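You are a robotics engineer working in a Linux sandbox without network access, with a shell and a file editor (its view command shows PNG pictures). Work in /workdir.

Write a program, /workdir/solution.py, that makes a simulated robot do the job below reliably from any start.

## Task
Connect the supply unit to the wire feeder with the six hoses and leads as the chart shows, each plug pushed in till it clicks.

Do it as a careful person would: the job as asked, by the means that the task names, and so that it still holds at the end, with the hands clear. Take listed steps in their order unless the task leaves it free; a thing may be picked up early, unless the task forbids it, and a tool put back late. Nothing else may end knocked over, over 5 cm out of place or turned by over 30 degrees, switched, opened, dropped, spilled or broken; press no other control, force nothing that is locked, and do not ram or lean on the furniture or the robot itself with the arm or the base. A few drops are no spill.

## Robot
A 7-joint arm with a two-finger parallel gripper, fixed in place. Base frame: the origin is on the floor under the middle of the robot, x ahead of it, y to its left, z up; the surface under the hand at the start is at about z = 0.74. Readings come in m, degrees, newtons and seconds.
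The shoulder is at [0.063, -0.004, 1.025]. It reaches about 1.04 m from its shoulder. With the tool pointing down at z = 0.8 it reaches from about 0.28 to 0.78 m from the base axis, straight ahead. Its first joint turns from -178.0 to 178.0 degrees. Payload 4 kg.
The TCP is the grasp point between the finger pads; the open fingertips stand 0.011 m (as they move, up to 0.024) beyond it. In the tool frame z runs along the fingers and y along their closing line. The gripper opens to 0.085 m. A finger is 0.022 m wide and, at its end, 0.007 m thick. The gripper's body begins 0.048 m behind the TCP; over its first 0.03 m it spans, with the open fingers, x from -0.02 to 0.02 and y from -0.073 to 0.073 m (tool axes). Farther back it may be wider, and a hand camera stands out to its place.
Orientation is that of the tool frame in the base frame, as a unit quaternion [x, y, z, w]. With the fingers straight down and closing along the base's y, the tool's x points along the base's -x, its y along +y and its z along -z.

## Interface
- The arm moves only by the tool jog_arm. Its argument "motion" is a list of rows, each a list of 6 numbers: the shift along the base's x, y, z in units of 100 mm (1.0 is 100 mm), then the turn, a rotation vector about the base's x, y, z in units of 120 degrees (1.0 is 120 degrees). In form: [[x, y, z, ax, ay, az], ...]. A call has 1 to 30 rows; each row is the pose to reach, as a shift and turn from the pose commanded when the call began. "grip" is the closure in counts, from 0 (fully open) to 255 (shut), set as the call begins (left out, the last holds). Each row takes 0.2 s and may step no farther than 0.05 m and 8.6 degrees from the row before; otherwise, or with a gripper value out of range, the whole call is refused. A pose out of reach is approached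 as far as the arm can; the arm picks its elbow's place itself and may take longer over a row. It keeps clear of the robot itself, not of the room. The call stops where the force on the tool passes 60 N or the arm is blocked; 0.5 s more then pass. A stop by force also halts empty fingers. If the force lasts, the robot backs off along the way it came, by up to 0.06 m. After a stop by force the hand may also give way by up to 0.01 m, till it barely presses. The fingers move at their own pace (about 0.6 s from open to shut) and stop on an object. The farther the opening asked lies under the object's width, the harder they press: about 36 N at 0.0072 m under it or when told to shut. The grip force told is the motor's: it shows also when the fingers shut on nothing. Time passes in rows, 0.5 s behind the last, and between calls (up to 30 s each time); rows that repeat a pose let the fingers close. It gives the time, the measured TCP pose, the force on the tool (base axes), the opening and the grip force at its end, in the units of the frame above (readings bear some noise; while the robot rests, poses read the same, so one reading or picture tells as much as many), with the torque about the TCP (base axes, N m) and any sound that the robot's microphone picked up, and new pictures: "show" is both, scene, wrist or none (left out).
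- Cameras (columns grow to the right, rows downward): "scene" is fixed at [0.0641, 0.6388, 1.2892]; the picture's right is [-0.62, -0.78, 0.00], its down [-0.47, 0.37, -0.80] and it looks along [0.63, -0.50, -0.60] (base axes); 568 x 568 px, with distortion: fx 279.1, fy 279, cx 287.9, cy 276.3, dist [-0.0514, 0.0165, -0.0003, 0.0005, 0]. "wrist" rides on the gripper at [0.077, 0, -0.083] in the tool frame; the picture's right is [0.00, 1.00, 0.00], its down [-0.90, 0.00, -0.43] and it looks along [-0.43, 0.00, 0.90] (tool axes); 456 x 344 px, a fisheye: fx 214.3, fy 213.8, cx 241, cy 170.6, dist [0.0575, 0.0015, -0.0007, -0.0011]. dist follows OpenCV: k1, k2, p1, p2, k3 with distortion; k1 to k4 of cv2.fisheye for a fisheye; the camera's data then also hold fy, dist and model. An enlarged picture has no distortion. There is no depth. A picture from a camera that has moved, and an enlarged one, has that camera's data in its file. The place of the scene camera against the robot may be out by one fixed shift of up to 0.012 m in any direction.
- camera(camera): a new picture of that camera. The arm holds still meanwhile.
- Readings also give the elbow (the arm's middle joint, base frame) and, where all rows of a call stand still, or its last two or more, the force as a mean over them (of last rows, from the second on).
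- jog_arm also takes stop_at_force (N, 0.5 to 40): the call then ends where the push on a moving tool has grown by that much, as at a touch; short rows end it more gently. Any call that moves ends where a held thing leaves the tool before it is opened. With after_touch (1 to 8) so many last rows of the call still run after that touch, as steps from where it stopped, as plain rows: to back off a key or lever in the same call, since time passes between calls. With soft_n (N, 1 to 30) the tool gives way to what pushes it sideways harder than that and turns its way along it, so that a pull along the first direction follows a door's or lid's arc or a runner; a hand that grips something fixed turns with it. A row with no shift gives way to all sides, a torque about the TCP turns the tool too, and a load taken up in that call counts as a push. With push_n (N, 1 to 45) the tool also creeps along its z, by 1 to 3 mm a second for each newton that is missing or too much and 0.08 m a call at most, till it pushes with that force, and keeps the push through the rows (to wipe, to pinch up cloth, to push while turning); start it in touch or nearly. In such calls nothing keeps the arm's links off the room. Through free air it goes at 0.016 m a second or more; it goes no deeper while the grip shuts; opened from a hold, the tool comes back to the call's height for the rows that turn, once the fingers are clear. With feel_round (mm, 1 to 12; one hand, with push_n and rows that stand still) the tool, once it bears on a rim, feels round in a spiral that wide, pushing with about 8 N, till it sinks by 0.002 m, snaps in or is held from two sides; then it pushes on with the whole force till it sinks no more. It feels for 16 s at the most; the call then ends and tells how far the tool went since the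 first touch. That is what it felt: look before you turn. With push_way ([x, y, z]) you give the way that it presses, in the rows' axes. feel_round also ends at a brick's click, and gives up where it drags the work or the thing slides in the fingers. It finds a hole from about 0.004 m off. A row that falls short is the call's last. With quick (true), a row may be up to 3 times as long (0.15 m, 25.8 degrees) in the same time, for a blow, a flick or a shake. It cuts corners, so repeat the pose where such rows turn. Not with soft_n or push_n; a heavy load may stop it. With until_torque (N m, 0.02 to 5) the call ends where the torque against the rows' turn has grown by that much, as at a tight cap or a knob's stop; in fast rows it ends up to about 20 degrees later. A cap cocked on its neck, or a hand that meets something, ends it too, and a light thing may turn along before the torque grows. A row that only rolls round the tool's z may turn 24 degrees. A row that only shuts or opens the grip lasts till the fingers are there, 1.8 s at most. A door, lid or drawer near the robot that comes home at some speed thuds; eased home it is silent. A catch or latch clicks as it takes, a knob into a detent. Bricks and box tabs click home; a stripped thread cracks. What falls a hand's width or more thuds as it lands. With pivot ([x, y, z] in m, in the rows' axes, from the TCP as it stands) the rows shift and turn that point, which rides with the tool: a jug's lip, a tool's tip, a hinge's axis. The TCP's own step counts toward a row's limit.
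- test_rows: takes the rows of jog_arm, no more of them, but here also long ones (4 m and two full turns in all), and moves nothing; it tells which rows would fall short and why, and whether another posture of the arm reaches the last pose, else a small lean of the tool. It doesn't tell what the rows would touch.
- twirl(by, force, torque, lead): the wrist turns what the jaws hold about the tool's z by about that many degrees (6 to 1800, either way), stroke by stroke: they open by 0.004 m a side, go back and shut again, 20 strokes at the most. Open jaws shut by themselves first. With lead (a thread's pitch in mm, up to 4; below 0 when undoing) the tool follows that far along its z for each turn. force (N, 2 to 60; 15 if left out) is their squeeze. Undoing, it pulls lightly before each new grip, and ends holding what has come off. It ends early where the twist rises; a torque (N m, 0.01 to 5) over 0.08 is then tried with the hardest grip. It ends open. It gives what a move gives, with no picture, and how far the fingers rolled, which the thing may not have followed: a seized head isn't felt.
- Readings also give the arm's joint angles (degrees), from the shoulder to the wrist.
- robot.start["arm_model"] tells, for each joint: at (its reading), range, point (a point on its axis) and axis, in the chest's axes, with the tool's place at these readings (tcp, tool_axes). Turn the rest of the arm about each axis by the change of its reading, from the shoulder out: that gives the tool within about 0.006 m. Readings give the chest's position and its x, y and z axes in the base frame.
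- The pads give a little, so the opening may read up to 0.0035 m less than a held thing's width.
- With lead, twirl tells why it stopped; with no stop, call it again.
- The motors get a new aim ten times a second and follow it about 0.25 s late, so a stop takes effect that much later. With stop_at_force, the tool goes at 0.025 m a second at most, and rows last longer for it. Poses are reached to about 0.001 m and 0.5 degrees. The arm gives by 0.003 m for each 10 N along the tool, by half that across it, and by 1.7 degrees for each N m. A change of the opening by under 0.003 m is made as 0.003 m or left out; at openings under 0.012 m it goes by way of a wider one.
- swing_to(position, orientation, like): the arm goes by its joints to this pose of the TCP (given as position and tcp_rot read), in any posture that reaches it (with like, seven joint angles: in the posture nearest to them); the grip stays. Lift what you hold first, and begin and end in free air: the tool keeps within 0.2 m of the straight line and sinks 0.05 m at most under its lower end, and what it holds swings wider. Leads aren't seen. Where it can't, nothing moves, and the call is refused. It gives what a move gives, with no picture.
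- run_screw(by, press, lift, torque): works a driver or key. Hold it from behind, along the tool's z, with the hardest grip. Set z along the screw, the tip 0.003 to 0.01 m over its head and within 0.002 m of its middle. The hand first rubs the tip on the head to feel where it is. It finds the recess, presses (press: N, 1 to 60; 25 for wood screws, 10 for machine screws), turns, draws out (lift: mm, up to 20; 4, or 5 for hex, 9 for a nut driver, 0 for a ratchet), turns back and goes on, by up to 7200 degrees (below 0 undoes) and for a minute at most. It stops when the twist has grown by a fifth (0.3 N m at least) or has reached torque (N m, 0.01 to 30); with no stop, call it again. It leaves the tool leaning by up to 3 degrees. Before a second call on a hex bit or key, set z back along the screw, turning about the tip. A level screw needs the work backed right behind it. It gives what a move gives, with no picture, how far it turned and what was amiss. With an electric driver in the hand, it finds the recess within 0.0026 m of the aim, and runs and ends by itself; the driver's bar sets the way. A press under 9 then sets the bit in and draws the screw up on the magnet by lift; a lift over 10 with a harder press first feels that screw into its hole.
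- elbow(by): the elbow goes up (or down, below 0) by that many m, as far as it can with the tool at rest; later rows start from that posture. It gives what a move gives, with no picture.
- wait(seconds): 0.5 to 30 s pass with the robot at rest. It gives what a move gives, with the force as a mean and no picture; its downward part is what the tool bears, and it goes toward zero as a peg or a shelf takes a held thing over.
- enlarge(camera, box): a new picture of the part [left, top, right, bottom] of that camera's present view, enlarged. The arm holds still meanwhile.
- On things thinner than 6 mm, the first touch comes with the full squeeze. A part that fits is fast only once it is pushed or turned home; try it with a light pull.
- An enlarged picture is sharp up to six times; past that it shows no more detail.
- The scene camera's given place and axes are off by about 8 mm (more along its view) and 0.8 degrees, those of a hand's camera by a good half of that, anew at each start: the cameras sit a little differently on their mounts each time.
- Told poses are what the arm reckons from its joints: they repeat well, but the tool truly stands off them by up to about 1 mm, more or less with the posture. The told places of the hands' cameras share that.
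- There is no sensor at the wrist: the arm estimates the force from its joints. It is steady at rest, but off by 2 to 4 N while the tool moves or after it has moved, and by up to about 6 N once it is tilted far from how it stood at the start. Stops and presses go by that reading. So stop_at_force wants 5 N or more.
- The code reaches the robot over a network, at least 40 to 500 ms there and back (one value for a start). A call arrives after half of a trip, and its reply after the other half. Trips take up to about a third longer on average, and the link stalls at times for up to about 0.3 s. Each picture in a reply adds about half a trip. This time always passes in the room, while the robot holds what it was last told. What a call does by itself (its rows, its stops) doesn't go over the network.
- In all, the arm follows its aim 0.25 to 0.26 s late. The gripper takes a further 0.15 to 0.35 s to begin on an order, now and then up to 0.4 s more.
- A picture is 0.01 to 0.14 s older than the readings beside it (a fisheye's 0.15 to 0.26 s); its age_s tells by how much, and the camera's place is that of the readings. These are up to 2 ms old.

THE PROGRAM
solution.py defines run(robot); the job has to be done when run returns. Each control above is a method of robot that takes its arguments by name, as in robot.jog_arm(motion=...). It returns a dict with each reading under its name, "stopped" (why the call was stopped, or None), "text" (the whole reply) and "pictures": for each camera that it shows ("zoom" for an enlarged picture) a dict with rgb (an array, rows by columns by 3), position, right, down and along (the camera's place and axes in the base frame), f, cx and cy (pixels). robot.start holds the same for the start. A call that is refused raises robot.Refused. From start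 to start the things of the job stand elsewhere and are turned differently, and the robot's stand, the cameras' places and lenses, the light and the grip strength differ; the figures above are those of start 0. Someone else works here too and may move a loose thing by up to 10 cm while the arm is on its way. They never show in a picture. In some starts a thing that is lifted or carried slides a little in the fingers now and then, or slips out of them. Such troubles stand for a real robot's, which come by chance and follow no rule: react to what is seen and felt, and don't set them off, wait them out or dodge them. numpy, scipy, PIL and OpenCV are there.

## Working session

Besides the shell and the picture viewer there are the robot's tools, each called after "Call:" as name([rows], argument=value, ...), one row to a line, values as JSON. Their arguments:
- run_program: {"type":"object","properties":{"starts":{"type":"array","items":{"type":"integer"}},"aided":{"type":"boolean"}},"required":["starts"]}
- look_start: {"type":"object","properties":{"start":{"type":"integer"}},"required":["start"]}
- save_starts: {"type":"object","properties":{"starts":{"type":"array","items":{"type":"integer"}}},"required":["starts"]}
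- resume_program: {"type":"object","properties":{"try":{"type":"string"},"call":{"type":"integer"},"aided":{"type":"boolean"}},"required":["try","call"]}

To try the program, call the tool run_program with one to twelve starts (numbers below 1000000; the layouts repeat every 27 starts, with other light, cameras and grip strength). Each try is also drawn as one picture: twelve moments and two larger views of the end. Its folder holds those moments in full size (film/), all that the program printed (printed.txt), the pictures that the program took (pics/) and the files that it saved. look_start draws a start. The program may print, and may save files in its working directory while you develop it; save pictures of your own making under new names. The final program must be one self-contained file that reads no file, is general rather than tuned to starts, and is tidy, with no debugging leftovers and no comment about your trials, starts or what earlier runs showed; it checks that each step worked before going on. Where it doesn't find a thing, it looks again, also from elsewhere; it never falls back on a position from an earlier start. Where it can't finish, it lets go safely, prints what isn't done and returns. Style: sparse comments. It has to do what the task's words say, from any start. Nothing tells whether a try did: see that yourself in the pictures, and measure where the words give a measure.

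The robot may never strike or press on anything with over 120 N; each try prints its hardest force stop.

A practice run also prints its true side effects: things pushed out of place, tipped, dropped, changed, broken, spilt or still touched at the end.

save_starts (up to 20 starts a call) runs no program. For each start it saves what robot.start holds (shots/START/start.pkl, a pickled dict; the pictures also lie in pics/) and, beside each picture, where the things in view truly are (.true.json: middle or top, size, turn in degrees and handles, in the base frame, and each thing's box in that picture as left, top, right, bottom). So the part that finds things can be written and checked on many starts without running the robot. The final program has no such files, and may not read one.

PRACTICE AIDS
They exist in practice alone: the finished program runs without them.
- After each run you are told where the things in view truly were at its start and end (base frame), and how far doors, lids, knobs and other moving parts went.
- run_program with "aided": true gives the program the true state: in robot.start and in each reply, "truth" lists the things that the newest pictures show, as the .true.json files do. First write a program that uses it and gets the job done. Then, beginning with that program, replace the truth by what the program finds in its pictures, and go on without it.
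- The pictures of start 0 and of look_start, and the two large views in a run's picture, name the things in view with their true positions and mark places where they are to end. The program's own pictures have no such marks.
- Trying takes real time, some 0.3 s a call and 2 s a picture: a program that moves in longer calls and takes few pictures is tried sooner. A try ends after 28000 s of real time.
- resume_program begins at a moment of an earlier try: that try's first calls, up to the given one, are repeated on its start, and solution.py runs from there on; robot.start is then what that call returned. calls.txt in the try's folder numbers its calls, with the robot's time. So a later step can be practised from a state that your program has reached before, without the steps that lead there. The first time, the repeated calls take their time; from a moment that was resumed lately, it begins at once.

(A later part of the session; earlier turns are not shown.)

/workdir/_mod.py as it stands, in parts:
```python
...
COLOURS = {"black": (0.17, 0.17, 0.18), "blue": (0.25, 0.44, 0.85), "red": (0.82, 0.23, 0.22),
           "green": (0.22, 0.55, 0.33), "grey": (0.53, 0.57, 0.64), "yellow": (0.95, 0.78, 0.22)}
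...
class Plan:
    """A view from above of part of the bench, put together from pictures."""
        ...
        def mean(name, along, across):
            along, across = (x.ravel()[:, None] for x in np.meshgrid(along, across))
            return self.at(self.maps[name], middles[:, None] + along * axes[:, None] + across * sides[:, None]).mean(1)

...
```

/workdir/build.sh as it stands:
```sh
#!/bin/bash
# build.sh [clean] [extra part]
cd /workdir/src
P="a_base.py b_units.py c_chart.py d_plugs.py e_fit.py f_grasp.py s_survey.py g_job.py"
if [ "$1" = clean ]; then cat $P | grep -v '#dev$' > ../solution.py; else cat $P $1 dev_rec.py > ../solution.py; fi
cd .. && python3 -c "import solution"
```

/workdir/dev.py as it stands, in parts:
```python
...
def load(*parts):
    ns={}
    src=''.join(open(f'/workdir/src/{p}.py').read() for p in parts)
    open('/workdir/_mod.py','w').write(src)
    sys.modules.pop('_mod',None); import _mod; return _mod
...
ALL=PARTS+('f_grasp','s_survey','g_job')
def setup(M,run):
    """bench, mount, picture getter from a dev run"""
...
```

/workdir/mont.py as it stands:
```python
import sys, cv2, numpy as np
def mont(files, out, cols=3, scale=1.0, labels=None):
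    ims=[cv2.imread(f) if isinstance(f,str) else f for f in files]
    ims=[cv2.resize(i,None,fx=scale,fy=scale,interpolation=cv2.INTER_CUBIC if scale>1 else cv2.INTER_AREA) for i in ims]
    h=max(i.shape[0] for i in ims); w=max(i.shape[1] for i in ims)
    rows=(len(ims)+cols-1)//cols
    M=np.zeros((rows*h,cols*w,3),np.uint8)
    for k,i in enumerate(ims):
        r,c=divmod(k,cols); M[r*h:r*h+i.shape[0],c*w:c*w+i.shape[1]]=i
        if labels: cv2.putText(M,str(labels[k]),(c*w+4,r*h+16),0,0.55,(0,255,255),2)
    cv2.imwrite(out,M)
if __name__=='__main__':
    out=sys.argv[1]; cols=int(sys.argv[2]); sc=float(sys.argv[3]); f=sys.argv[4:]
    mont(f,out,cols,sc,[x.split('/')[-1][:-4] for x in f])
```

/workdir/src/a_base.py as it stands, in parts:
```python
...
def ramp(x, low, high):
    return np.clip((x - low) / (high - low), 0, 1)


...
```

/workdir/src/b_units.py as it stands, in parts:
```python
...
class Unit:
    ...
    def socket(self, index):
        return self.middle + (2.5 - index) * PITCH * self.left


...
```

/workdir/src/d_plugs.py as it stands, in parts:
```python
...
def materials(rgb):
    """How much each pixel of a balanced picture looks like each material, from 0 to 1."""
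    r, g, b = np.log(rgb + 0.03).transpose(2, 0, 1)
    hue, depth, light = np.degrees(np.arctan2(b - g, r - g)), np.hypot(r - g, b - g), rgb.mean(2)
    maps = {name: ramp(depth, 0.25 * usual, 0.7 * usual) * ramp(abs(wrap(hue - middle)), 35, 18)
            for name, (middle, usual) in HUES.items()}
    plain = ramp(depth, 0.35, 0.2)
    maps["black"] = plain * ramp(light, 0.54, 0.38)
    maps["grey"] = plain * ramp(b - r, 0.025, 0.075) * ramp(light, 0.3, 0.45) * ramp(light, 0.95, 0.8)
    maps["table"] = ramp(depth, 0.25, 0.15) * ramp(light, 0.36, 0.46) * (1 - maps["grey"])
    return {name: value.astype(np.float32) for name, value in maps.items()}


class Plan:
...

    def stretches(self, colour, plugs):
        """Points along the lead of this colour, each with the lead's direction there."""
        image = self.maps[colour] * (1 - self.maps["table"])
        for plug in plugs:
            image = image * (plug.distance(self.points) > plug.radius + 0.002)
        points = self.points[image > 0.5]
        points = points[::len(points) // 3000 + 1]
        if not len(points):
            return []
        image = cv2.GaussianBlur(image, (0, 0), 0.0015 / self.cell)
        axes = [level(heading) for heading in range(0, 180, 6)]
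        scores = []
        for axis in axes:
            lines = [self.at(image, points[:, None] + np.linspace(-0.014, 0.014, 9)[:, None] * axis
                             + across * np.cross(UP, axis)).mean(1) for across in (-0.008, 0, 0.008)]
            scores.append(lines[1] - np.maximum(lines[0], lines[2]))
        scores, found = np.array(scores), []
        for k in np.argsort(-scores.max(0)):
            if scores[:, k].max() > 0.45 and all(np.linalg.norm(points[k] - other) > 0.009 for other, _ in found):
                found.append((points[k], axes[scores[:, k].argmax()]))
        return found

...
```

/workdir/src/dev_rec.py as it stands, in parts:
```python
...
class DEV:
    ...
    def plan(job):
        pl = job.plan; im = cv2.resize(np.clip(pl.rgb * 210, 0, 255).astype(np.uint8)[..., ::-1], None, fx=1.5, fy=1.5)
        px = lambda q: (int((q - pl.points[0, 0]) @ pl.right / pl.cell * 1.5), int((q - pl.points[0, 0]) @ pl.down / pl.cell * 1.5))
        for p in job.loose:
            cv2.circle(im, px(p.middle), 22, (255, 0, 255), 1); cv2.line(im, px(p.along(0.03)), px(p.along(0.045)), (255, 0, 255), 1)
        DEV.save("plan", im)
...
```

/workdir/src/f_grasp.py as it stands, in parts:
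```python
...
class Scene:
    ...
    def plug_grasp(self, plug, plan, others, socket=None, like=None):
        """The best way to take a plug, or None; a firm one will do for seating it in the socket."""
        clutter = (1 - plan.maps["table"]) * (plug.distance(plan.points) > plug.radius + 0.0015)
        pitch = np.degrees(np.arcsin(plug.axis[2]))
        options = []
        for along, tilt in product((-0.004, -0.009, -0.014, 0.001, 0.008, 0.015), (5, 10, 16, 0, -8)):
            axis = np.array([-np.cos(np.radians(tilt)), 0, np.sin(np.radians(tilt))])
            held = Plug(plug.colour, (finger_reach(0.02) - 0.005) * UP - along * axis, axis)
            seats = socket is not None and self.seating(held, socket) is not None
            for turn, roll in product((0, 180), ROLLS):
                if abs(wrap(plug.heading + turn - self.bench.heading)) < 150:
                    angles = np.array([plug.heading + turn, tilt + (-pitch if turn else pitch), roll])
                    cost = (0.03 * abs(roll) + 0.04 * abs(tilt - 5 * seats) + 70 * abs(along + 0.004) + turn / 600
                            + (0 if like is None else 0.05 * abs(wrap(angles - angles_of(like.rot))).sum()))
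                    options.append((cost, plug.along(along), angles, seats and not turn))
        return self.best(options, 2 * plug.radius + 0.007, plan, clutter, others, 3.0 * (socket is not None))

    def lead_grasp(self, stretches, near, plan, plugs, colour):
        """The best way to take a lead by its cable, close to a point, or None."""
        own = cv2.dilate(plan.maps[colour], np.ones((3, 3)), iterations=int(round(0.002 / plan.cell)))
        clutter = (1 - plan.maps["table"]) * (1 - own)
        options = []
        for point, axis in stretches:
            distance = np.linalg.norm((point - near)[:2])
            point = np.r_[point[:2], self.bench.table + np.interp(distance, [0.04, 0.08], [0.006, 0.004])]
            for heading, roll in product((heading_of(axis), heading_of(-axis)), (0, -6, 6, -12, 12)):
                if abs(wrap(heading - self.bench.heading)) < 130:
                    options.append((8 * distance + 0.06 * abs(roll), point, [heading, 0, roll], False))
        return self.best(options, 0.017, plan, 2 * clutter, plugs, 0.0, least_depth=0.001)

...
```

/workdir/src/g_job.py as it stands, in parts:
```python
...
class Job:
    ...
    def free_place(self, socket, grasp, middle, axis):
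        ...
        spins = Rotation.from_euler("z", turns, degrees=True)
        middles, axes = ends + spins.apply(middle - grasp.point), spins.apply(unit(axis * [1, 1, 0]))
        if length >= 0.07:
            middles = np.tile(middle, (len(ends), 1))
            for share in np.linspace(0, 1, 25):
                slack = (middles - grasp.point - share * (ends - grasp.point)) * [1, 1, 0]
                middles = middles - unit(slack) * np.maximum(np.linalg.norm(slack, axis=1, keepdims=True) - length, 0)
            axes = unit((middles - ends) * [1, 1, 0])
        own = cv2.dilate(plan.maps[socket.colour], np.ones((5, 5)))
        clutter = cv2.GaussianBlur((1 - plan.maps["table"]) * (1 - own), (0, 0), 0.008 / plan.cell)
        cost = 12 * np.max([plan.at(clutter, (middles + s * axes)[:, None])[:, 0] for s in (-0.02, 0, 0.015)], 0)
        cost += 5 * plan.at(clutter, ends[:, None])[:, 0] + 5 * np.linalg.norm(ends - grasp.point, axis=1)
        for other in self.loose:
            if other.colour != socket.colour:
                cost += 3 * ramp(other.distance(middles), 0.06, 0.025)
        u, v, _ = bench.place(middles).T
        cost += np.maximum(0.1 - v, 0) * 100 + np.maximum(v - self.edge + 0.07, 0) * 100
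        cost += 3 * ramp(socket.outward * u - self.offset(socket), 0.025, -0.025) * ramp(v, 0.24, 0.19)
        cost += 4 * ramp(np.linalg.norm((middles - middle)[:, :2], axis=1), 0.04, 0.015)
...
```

View /workdir/v/a.png

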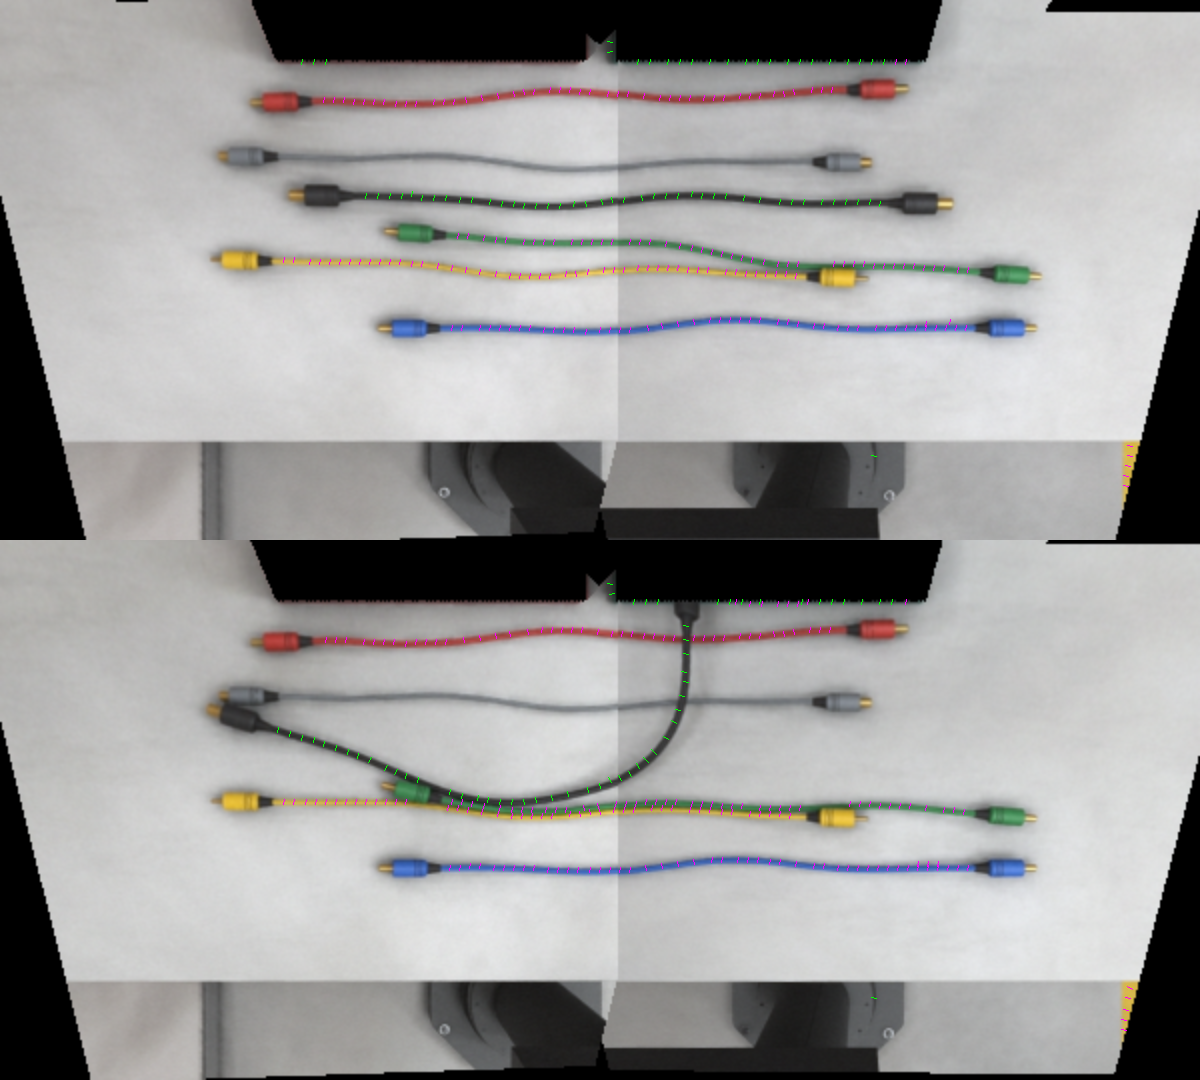

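```bash
cd /workdir && cat > /tmp/b.py <<'E'
import sys,time; sys.path.insert(0,'/workdir')
from dev import *
M=load(*ALL)
b,pic,log=setup(M,'012_start1')
pl=M.Plan(b,[pic(26),pic(28)],(-.6,.6),(-.06,.48))
L=np.log(pl.rgb+.03); t=L[...,2]-L[...,0]
for c in (200,260,350):
    print(pl.rgb[74:88,c].mean(1).round(2)); print(t[74:88,c].round(3)); print(pl.maps['grey'][74:88,c].round(2))
E
python3 /tmp/b.py
```

```text
[0.84 0.81 0.74 0.56 0.54 0.59 0.74 0.81 0.86 0.88 0.88 0.88 0.88 0.89]
[ 0.    -0.004  0.016  0.04   0.054  0.02   0.01   0.    -0.001 -0.001 -0.     0.002 -0.002 -0.001]
[0.   0.   0.   0.29 0.58 0.   0.   0.   0.   0.   0.   0.   0.   0.  ]
[0.99 0.99 0.99 0.98 0.96 0.94 0.89 0.68 0.61 0.59 0.8  0.86 0.92 0.96]
[ 0.004  0.008  0.009  0.004  0.008  0.011  0.023  0.034  0.056  0.033  0.019  0.007 -0.002 -0.002]
[0.   0.   0.   0.   0.   0.   0.   0.19 0.62 0.15 0.   0.   0.   0.  ]
[0.87 0.87 0.87 0.85 0.81 0.64 0.55 0.53 0.7  0.78 0.81 0.84 0.85 0.85]
[ 0.006  0.003  0.004  0.007  0.022  0.027  0.04   0.038  0.029  0.015  0.006 -0.    -0.011 -0.008]
[0.   0.   0.   0.   0.   0.03 0.29 0.26 0.08 0.   0.   0.   0.   0.  ]
```

```bash
cd /workdir && python3 - <<'E'
s=open('/workdir/src/d_plugs.py').read()
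s=s.replace('''    maps["table"] =''','''    maps["greyish"] = plain * ramp(b - r, 0.008, 0.03) * ramp(light, 0.36, 0.46) * ramp(light, 0.85, 0.7)
    maps["table"] =''')
s=s.replace('''        image = self.maps[colour] * (1 - self.maps["table"])
        for plug in plugs:''','''        image = self.lead(colour) * (1 - self.widened(self.maps["unseen"], 0.004))
        for plug in plugs:''')
s=s.replace('''    def stretches(self''','''    def widened(self, image, by):
        return cv2.dilate(np.float32(image), np.ones((3, 3)), iterations=round(by / self.cell))

    def lead(self, colour):
        """Where the lead of this colour shows; the thin grey one is told from the fringes of the others."""
        if colour != "grey":
            return self.maps[colour] * (1 - self.maps["table"])
        others = np.max([self.maps[name] for name in COLOURS if name != colour], axis=0)
        return self.maps["greyish"] * (1 - self.widened(others > 0.75, 0.004))

    def clutter(self, but):
        """What lies on the bench, leaving out the lead of one colour."""
        return (1 - self.maps["table"]) * (1 - self.widened(self.lead(but) > 0.5, 2 * self.cell))

    def stretches(self''')
s=s.replace("if scores[:, k].max() > 0.45","if scores[:, k].max() > 0.4")
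open('/workdir/src/d_plugs.py','w').write(s)
s=open('/workdir/src/f_grasp.py').read()
s=s.replace('''        own = cv2.dilate(plan.maps[colour], np.ones((3, 3)), iterations=int(round(0.002 / plan.cell)))
        clutter = (1 - plan.maps["table"]) * (1 - own)
''','').replace("plan, 2 * clutter, plugs","plan, 1.5 * plan.clutter(colour), plugs")
s=s.replace("plug.radius + 0.0015)","plug.radius + 1.5 * plan.cell)")
open('/workdir/src/f_grasp.py','w').write(s)
s=open('/workdir/src/g_job.py').read()
s=s.replace('''        own = cv2.dilate(plan.maps[socket.colour], np.ones((5, 5)))
        clutter = cv2.GaussianBlur((1 - plan.maps["table"]) * (1 - own), (0, 0), 0.008 / plan.cell)
''','''        clutter = cv2.GaussianBlur(plan.clutter(socket.colour), (0, 0), 0.008 / plan.cell)
''')
open('/workdir/src/g_job.py','w').write(s)
E
./build.sh; python3 /tmp/a.py | grep -E "grey|yellow|green"
```

```text
connect the yellow plug in socket 6 of the supply unit 1.9318790435791016
the green plug in socket 4 of the supply unit [0.1851 0.1729 0.009 ] (np.float32(0.0), True, array([84.,  5.,  0.])) (np.float64(0.73), array([0.132 , 0.176 , 0.0053]))
the green plug in socket 5 of the wire feeder [-0.41   0.214  0.009] (np.float32(0.0), True, array([-93.,   5.,   0.])) (np.float64(0.7), array([-0.358 ,  0.21  ,  0.0054]))
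the grey plug in socket 5 of the supply unit [0.354  0.0961 0.009 ] (np.float32(0.0), True, array([87.,  5.,  0.])) (np.float64(0.58), array([0.306 , 0.096 , 0.0056]))
the grey plug in socket 6 of the wire feeder [-0.241  0.101  0.009] (np.float32(0.0), True, array([-90.,   5.,   0.])) (np.float64(0.67), array([-0.19  ,  0.1   ,  0.0054]))
the yellow plug in socket 6 of the supply unit [0.359 0.199 0.009] (np.float32(0.0), True, array([90.,  5.,  0.])) (np.float64(0.72), array([0.306 , 0.2   , 0.0053]))
the yellow plug in socket 4 of the wire feeder [-0.235   0.2159  0.009 ] (np.float32(0.2), True, array([-93.,   5.,   0.])) (np.float64(2.05), array([-0.088,  0.21 ,  0.004]))
connect the yellow plug in socket 6 of the supply unit 1.9875459671020508
the green plug in socket 4 of the supply unit [0.1881 0.191  0.009 ] (np.float64(1.4), True, array([78.,  5.,  0.])) (np.float64(4.67), array([-0.29 ,  0.206,  0.004]))
the green plug in socket 5 of the wire feeder [-0.4051  0.2148  0.009 ] (np.float32(0.0), True, array([-96.,   5.,   0.])) (np.float64(0.68), array([-0.354 ,  0.21  ,  0.0054]))
the grey plug in socket 5 of the supply unit [0.353 0.095 0.009] None (np.float64(0.72), array([0.3   , 0.096 , 0.0053]))
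the grey plug in socket 6 of the wire feeder [-0.241  0.102  0.009] (np.float32(0.0), True, array([-90.,   5.,   0.])) (np.float64(0.5), array([-0.196 ,  0.1   ,  0.0057]))
the yellow plug in socket 6 of the supply unit [0.359 0.201 0.009] (np.float32(0.0), True, array([90.,  5.,  0.])) (np.float64(0.72), array([0.306 , 0.202 , 0.0053]))
the yellow plug in socket 4 of the wire feeder [-0.235   0.2159  0.009 ] (np.float32(0.11), True, array([-93.,   5.,   0.])) (np.float64(4.59), array([0.234, 0.202, 0.004]))
```

Call:
run_program(starts=[1,0,3,4,21,23])

```text
start 1: the program ran to its end; ended at 998 s after 514 calls; force stops 0; side effects: none; picture: runs/013_start1/film.png
truly, at the start (base frame, m): black current lead middle [0.506, 0.129, 0.745]; black plug middle [0.51, 0.428, 0.751], turned 3.0 degrees; black plug middle [0.502, -0.17, 0.751], turned 3.0 degrees; blue coolant hose middle [0.378, 0.042, 0.744]; blue plug middle [0.377, 0.34, 0.749], turned 2.0 degrees; blue plug middle [0.378, -0.256, 0.749], turned 2.0 degrees; red coolant hose middle [0.611, 0.171, 0.744]; red plug middle [0.604, 0.468, 0.749], turned 4.0 degrees; red plug middle [0.617, -0.127, 0.749], turned 3.0 degrees; green gas hose middle [0.452, 0.037, 0.744]; green plug middle [0.473, 0.334, 0.749], turned -2.0 degrees; green plug middle [0.431, -0.26, 0.749], turned -2.0 degrees; grey control lead middle [0.546, 0.205, 0.744]; grey plug middle [0.549, 0.501, 0.749], turned 1.0 degrees; grey plug middle [0.544, -0.092, 0.749], turned 1.0 degrees; yellow sensing lead middle [0.436, 0.21, 0.744]
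truly, at the end (base frame, m): black current lead middle [0.505, 0.244, 0.763]; black plug middle [0.629, 0.435, 0.785], turned 81.0 degrees; black plug middle [0.629, 0.049, 0.785], turned -92.0 degrees; blue coolant hose middle [0.504, 0.195, 0.771]; blue plug middle [0.628, 0.389, 0.785], turned 23.0 degrees; blue plug middle [0.628, 0.003, 0.785], turned -93.0 degrees; red coolant hose middle [0.484, 0.211, 0.756]; red plug middle [0.628, 0.343, 0.785], turned 87.0 degrees; red plug middle [0.628, 0.095, 0.785], turned 93.0 degrees; green gas hose middle [0.504, 0.11, 0.763]; green plug middle [0.628, 0.297, 0.784], turned -20.0 degrees; green plug middle [0.628, -0.089, 0.785], turned -92.0 degrees; grey control lead middle [0.542, 0.122, 0.767]; grey plug middle [0.624, 0.251, 0.786], turned 179.0 degrees; grey plug middle [0.636, -0.098, 0.749], turned -1.0 degrees; yellow sensing lead middle [0.478, 0.082, 0.762]
Trying again: there is no room for the fingers beside the red plug.
Trying again: the fingers met something beside the blue plug.
Trying again: the grey lead was missed.
Trying again: the grey lead is caught.
Trying again: the grey lead was missed.
Trying again: the grey lead was missed.
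Trying again: the grey lead is caught.
Trying again: the grey lead was missed.
Trying again: the grey lead was missed.
Trying again: the grey lead was missed.
Trying again: the grey lead slipped out of the fingers.
Not done: the grey plug in socket 6 of the wire feeder.

start 0: the program ran to its end; ended at 808 s after 463 calls; force stops 0; side effects: none; picture: runs/013_start0/film.png
truly, at the start (base frame, m): black current lead middle [0.505, 0.15, 0.745]; black plug middle [0.505, 0.449, 0.751], turned 3.0 degrees; black plug middle [0.505, -0.149, 0.751], turned 3.0 degrees; blue coolant hose middle [0.407, 0.274, 0.745]; blue plug middle [0.424, 0.571, 0.749], turned 176.0 degrees; blue plug middle [0.442, -0.018, 0.749], turned 14.0 degrees; red coolant hose middle [0.604, 0.076, 0.744]; red plug middle [0.617, 0.373, 0.749], turned 0.0 degrees; red plug middle [0.59, -0.222, 0.749], turned 0.0 degrees; green gas hose middle [0.393, 0.047, 0.746]; green plug middle [0.388, 0.344, 0.749], turned -109.0 degrees; green plug middle [0.378, -0.25, 0.749], turned -1.0 degrees; grey control lead middle [0.563, 0.177, 0.744]; grey plug middle [0.576, 0.473, 0.749], turned -1.0 degrees; grey plug middle [0.55, -0.12, 0.749], turned -1.0 degrees; yellow sensing lead middle [0.48, 0.049, 0.744]
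truly, at the end (base frame, m): black current lead middle [0.504, 0.238, 0.766]; black plug middle [0.629, 0.435, 0.785], turned -109.0 degrees; black plug middle [0.629, 0.049, 0.785], turned 169.0 degrees; blue coolant hose middle [0.504, 0.195, 0.771]; blue plug middle [0.628, 0.389, 0.785], turned -90.0 degrees; blue plug middle [0.628, 0.003, 0.785], turned -91.0 degrees; red coolant hose middle [0.484, 0.234, 0.757]; red plug middle [0.628, 0.343, 0.785], turned -90.0 degrees; red plug middle [0.628, 0.095, 0.785], turned -141.0 degrees; green gas hose middle [0.504, 0.104, 0.768]; green plug middle [0.628, 0.297, 0.785], turned -88.0 degrees; green plug middle [0.628, -0.089, 0.785], turned 162.0 degrees; grey control lead middle [0.508, 0.068, 0.762]; grey plug middle [0.625, 0.251, 0.785], turned -92.0 degrees; grey plug middle [0.626, -0.135, 0.785], turned -90.0 degrees; yellow sensing lead middle [0.479, 0.081, 0.76]
Trying again: the fingers met something beside the red plug.
Trying again: the black lead is caught.
Trying again: the black lead is caught.

start 3: the program ran to its end; ended at 753 s after 383 calls; force stops 0; side effects: none; picture: runs/013_start3/film.png
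truly, at the start (base frame, m): black current lead middle [0.512, 0.099, 0.745]; black plug middle [0.514, 0.398, 0.751], turned 3.0 degrees; black plug middle [0.509, -0.2, 0.751], turned 3.0 degrees; blue coolant hose middle [0.354, 0.064, 0.744]; blue plug middle [0.343, 0.362, 0.749], turned 4.0 degrees; blue plug middle [0.365, -0.234, 0.749], turned 4.0 degrees; red coolant hose middle [0.596, 0.067, 0.744]; red plug middle [0.584, 0.365, 0.749], turned 4.0 degrees; red plug middle [0.606, -0.23, 0.749], turned 4.0 degrees; green gas hose middle [0.489, 0.199, 0.744]; green plug middle [0.505, 0.496, 0.749], turned -1.0 degrees; green plug middle [0.473, -0.099, 0.749], turned -1.0 degrees; grey control lead middle [0.539, -0.016, 0.744]; grey plug middle [0.549, 0.281, 0.749], turned 0.0 degrees; grey plug middle [0.531, -0.312, 0.749], turned 0.0 degrees; yellow sensing lead middle [0.453, 0.062, 0.744]
truly, at the end (base frame, m): black current lead middle [0.505, 0.194, 0.765]; black plug middle [0.629, 0.385, 0.785], turned -21.0 degrees; black plug middle [0.629, -0.001, 0.785], turned -91.0 degrees; blue coolant hose middle [0.504, 0.147, 0.772]; blue plug middle [0.628, 0.339, 0.785], turned -6.0 degrees; blue plug middle [0.628, -0.047, 0.785], turned -92.0 degrees; red coolant hose middle [0.491, 0.156, 0.758]; red plug middle [0.628, 0.293, 0.785], turned 48.0 degrees; red plug middle [0.628, 0.045, 0.785], turned 92.0 degrees; green gas hose middle [0.504, 0.057, 0.765]; green plug middle [0.628, 0.247, 0.785], turned 7.0 degrees; green plug middle [0.628, -0.138, 0.785], turned -91.0 degrees; grey control lead middle [0.504, 0.014, 0.763]; grey plug middle [0.626, 0.201, 0.785], turned -89.0 degrees; grey plug middle [0.626, -0.185, 0.785],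 turned -88.0 degrees; yellow sensing lead middle [0.478, 0.027, 0.763]
Trying again: the fingers met something beside the red plug.
Trying again: the green plug was missed.

start 4: the program ran to its end; ended at 904 s after 471 calls; force stops 0; side effects: none; picture: runs/013_start4/film.png
truly, at the start (base frame, m): black current lead middle [0.508, 0.178, 0.746]; black plug middle [0.504, 0.477, 0.751], turned 0.0 degrees; black plug middle [0.512, -0.121, 0.751], turned 11.0 degrees; blue coolant hose middle [0.346, 0.158, 0.744]; blue plug middle [0.344, 0.456, 0.749], turned 3.0 degrees; blue plug middle [0.348, -0.14, 0.749], turned 3.0 degrees; red coolant hose middle [0.608, 0.07, 0.744]; red plug middle [0.593, 0.367, 0.749], turned 5.0 degrees; red plug middle [0.621, -0.228, 0.749], turned 5.0 degrees; green gas hose middle [0.421, 0.039, 0.744]; green plug middle [0.45, 0.335, 0.749], turned -4.0 degrees; green plug middle [0.391, -0.258, 0.749], turned -4.0 degrees; grey control lead middle [0.562, 0.219, 0.744]; grey plug middle [0.572, 0.516, 0.749], turned -1.0 degrees; grey plug middle [0.552, -0.077, 0.749], turned -1.0 degrees; yellow sensing lead middle [0.499, 0.029, 0.744]
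truly, at the end (base frame, m): black current lead middle [0.505, 0.239, 0.766]; black plug middle [0.629, 0.435, 0.785], turned -89.0 degrees; black plug middle [0.629, 0.049, 0.785], turned -172.0 degrees; blue coolant hose middle [0.503, 0.196, 0.772]; blue plug middle [0.628, 0.389, 0.785], turned -93.0 degrees; blue plug middle [0.628, 0.003, 0.785], turned 156.0 degrees; red coolant hose middle [0.503, 0.214, 0.762]; red plug middle [0.628, 0.343, 0.785], turned -91.0 degrees; red plug middle [0.627, 0.095, 0.785], turned 94.0 degrees; green gas hose middle [0.503, 0.113, 0.765]; green plug middle [0.628, 0.297, 0.785], turned -89.0 degrees; green plug middle [0.628, -0.088, 0.785], turned -93.0 degrees; grey control lead middle [0.513, 0.097, 0.754]; grey plug middle [0.626, 0.251, 0.785], turned -166.0 degrees; grey plug middle [0.44, -0.145, 0.749], turned 133.0 degrees; yellow sensing lead middle [0.482, 0.078, 0.762]
Trying again: the fingers met something beside the yellow plug.
Trying again: there is no room for the fingers beside the grey lead.
Trying again: there is no room for the fingers beside the grey lead.
Trying again: there is no room for the fingers beside the grey lead.
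Trying again: there is no room for the fingers beside the grey lead.
Trying again: there is no room for the fingers beside the grey lead.
Trying again: there is no room for the fingers beside the grey lead.
Trying again: there is no room for the fingers beside the grey lead.
Not done: the grey plug in socket 6 of the wire feeder.

start 21: the program ran to its end; ended at 980 s after 532 calls; force stops 0; side effects: none; picture: runs/013_start21/film.png
truly, at the start (base frame, m): black current lead middle [0.368, 0.156, 0.747]; black plug middle [0.439, 0.442, 0.751], turned 158.0 degrees; black plug middle [0.367, -0.14, 0.751], turned 6.0 degrees; blue coolant hose middle [0.29, 0.162, 0.744]; blue plug middle [0.302, 0.46, 0.749], turned 0.0 degrees; blue plug middle [0.277, -0.135, 0.749], turned 0.0 degrees; red coolant hose middle [0.542, 0.211, 0.744]; red plug middle [0.54, 0.509, 0.749], turned 3.0 degrees; red plug middle [0.544, -0.087, 0.749], turned 3.0 degrees; green gas hose middle [0.412, 0.29, 0.745]; green plug middle [0.423, 0.587, 0.749], turned 0.0 degrees; green plug middle [0.404, -0.007, 0.749], turned -4.0 degrees; grey control lead middle [0.48, 0.251, 0.744]; grey plug middle [0.479, 0.548, 0.749], turned 1.0 degrees; grey plug middle [0.481, -0.045, 0.749], turned 2.0 degrees; yellow sensing lead middle [0.409, 0.144, 0.744]
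truly, at the end (base frame, m): black current lead middle [0.456, 0.329, 0.774]; black plug middle [0.579, 0.535, 0.785], turned -86.0 degrees; black plug middle [0.578, 0.15, 0.785], turned 91.0 degrees; blue coolant hose middle [0.458, 0.286, 0.775]; blue plug middle [0.578, 0.488, 0.785], turned 92.0 degrees; blue plug middle [0.578, 0.104, 0.785], turned -68.0 degrees; red coolant hose middle [0.437, 0.319, 0.758]; red plug middle [0.578, 0.443, 0.785], turned -89.0 degrees; red plug middle [0.578, 0.195, 0.785], turned 94.0 degrees; green gas hose middle [0.459, 0.208, 0.77]; green plug middle [0.578, 0.397, 0.785], turned -88.0 degrees; green plug middle [0.578, 0.011, 0.785], turned -91.0 degrees; grey control lead middle [0.456, 0.163, 0.761]; grey plug middle [0.576, 0.351, 0.785], turned -144.0 degrees; grey plug middle [0.576, -0.035, 0.785], turned -91.0 degrees; yellow sensing lead middle [0.449, 0.23, 0.766]
Trying again: the fingers met something beside the red plug.
Trying again: the black lead is caught.
Trying again: the black lead is caught.
Trying again: the black lead is caught.
Trying again: the black lead is caught.

start 23: the program ran to its end; ended at 823 s after 439 calls; force stops 0; side effects: none; picture: runs/013_start23/film.png
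truly, at the start (base frame, m): black current lead middle [0.457, 0.243, 0.745]; black plug middle [0.456, 0.542, 0.751], turned 10.0 degrees; black plug middle [0.459, -0.056, 0.751], turned 9.0 degrees; blue coolant hose middle [0.301, 0.287, 0.744]; blue plug middle [0.277, 0.584, 0.749], turned 7.0 degrees; blue plug middle [0.325, -0.01, 0.749], turned 7.0 degrees; red coolant hose middle [0.474, 0.15, 0.744]; red plug middle [0.473, 0.448, 0.749], turned 2.0 degrees; red plug middle [0.474, -0.148, 0.749], turned 2.0 degrees; green gas hose middle [0.409, 0.231, 0.744]; green plug middle [0.431, 0.528, 0.749], turned -6.0 degrees; green plug middle [0.41, -0.067, 0.749], turned 4.0 degrees; grey control lead middle [0.526, 0.281, 0.744]; grey plug middle [0.533, 0.577, 0.749], turned 0.0 degrees; grey plug middle [0.519, -0.015, 0.749], turned 0.0 degrees; yellow sensing lead middle [0.386, 0.326, 0.744]
truly, at the end (base frame, m): black current lead middle [0.456, 0.341, 0.761]; black plug middle [0.579, 0.535, 0.785], turned -89.0 degrees; black plug middle [0.579, 0.149, 0.785], turned -92.0 degrees; blue coolant hose middle [0.454, 0.295, 0.77]; blue plug middle [0.578, 0.489, 0.785], turned -90.0 degrees; blue plug middle [0.578, 0.103, 0.785], turned 154.0 degrees; red coolant hose middle [0.432, 0.324, 0.76]; red plug middle [0.578, 0.443, 0.785], turned -89.0 degrees; red plug middle [0.578, 0.195, 0.785], turned 168.0 degrees; green gas hose middle [0.454, 0.207, 0.765]; green plug middle [0.578, 0.397, 0.785], turned -89.0 degrees; green plug middle [0.578, 0.011, 0.785], turned -90.0 degrees; grey control lead middle [0.467, 0.177, 0.751]; grey plug middle [0.576, 0.351, 0.785], turned 94.0 degrees; grey plug middle [0.534, -0.092, 0.749], turned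 -167.0 degrees; yellow sensing lead middle [0.43, 0.19, 0.763]
Trying again: the fingers met something beside the yellow lead.
Trying again: the fingers met something beside the grey plug.
Trying again: the fingers met something beside the grey plug.
Trying again: there is no room for the fingers beside the grey lead.
Trying again: the fingers met something beside the grey plug.
Trying again: the fingers met something beside the grey plug.
Trying again: there is no room for the fingers beside the grey lead.
Trying again: the fingers met something beside the grey plug.
Trying again: the fingers met something beside the grey plug.
Trying again: there is no room for the fingers beside the grey lead.
Not done: the grey plug in socket 6 of the wire feeder.
```

```bash
cd /workdir && ls && wc -l src/*.py && ls runs
```

```text
_mod.py
ba0.py
build.sh
cam.py
dev.py
lib0.py
mont.py
pics
runs
shots
solution.py
src
start0
v
x0.npy
  285 src/a_base.py
  170 src/b_units.py
   74 src/c_chart.py
  162 src/d_plugs.py
   55 src/dev_rec.py
   91 src/e_fit.py
  113 src/f_grasp.py
  381 src/g_job.py
   73 src/s_survey.py
   26 src/t_collect.py
 1430 total
002_start1
004_start0
005_start0
006_start0
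007_start0
008_start0
009_start1
009_start2
009_start21
010_start11
010_start13
010_start15
010_start16
010_start19
010_start20
010_start23
010_start24
010_start25
010_start26
010_start5
010_start7
011_start1
011_start11
011_start21
012_start1
013_start0
013_start1
013_start21
013_start23
013_start3
013_start4
```

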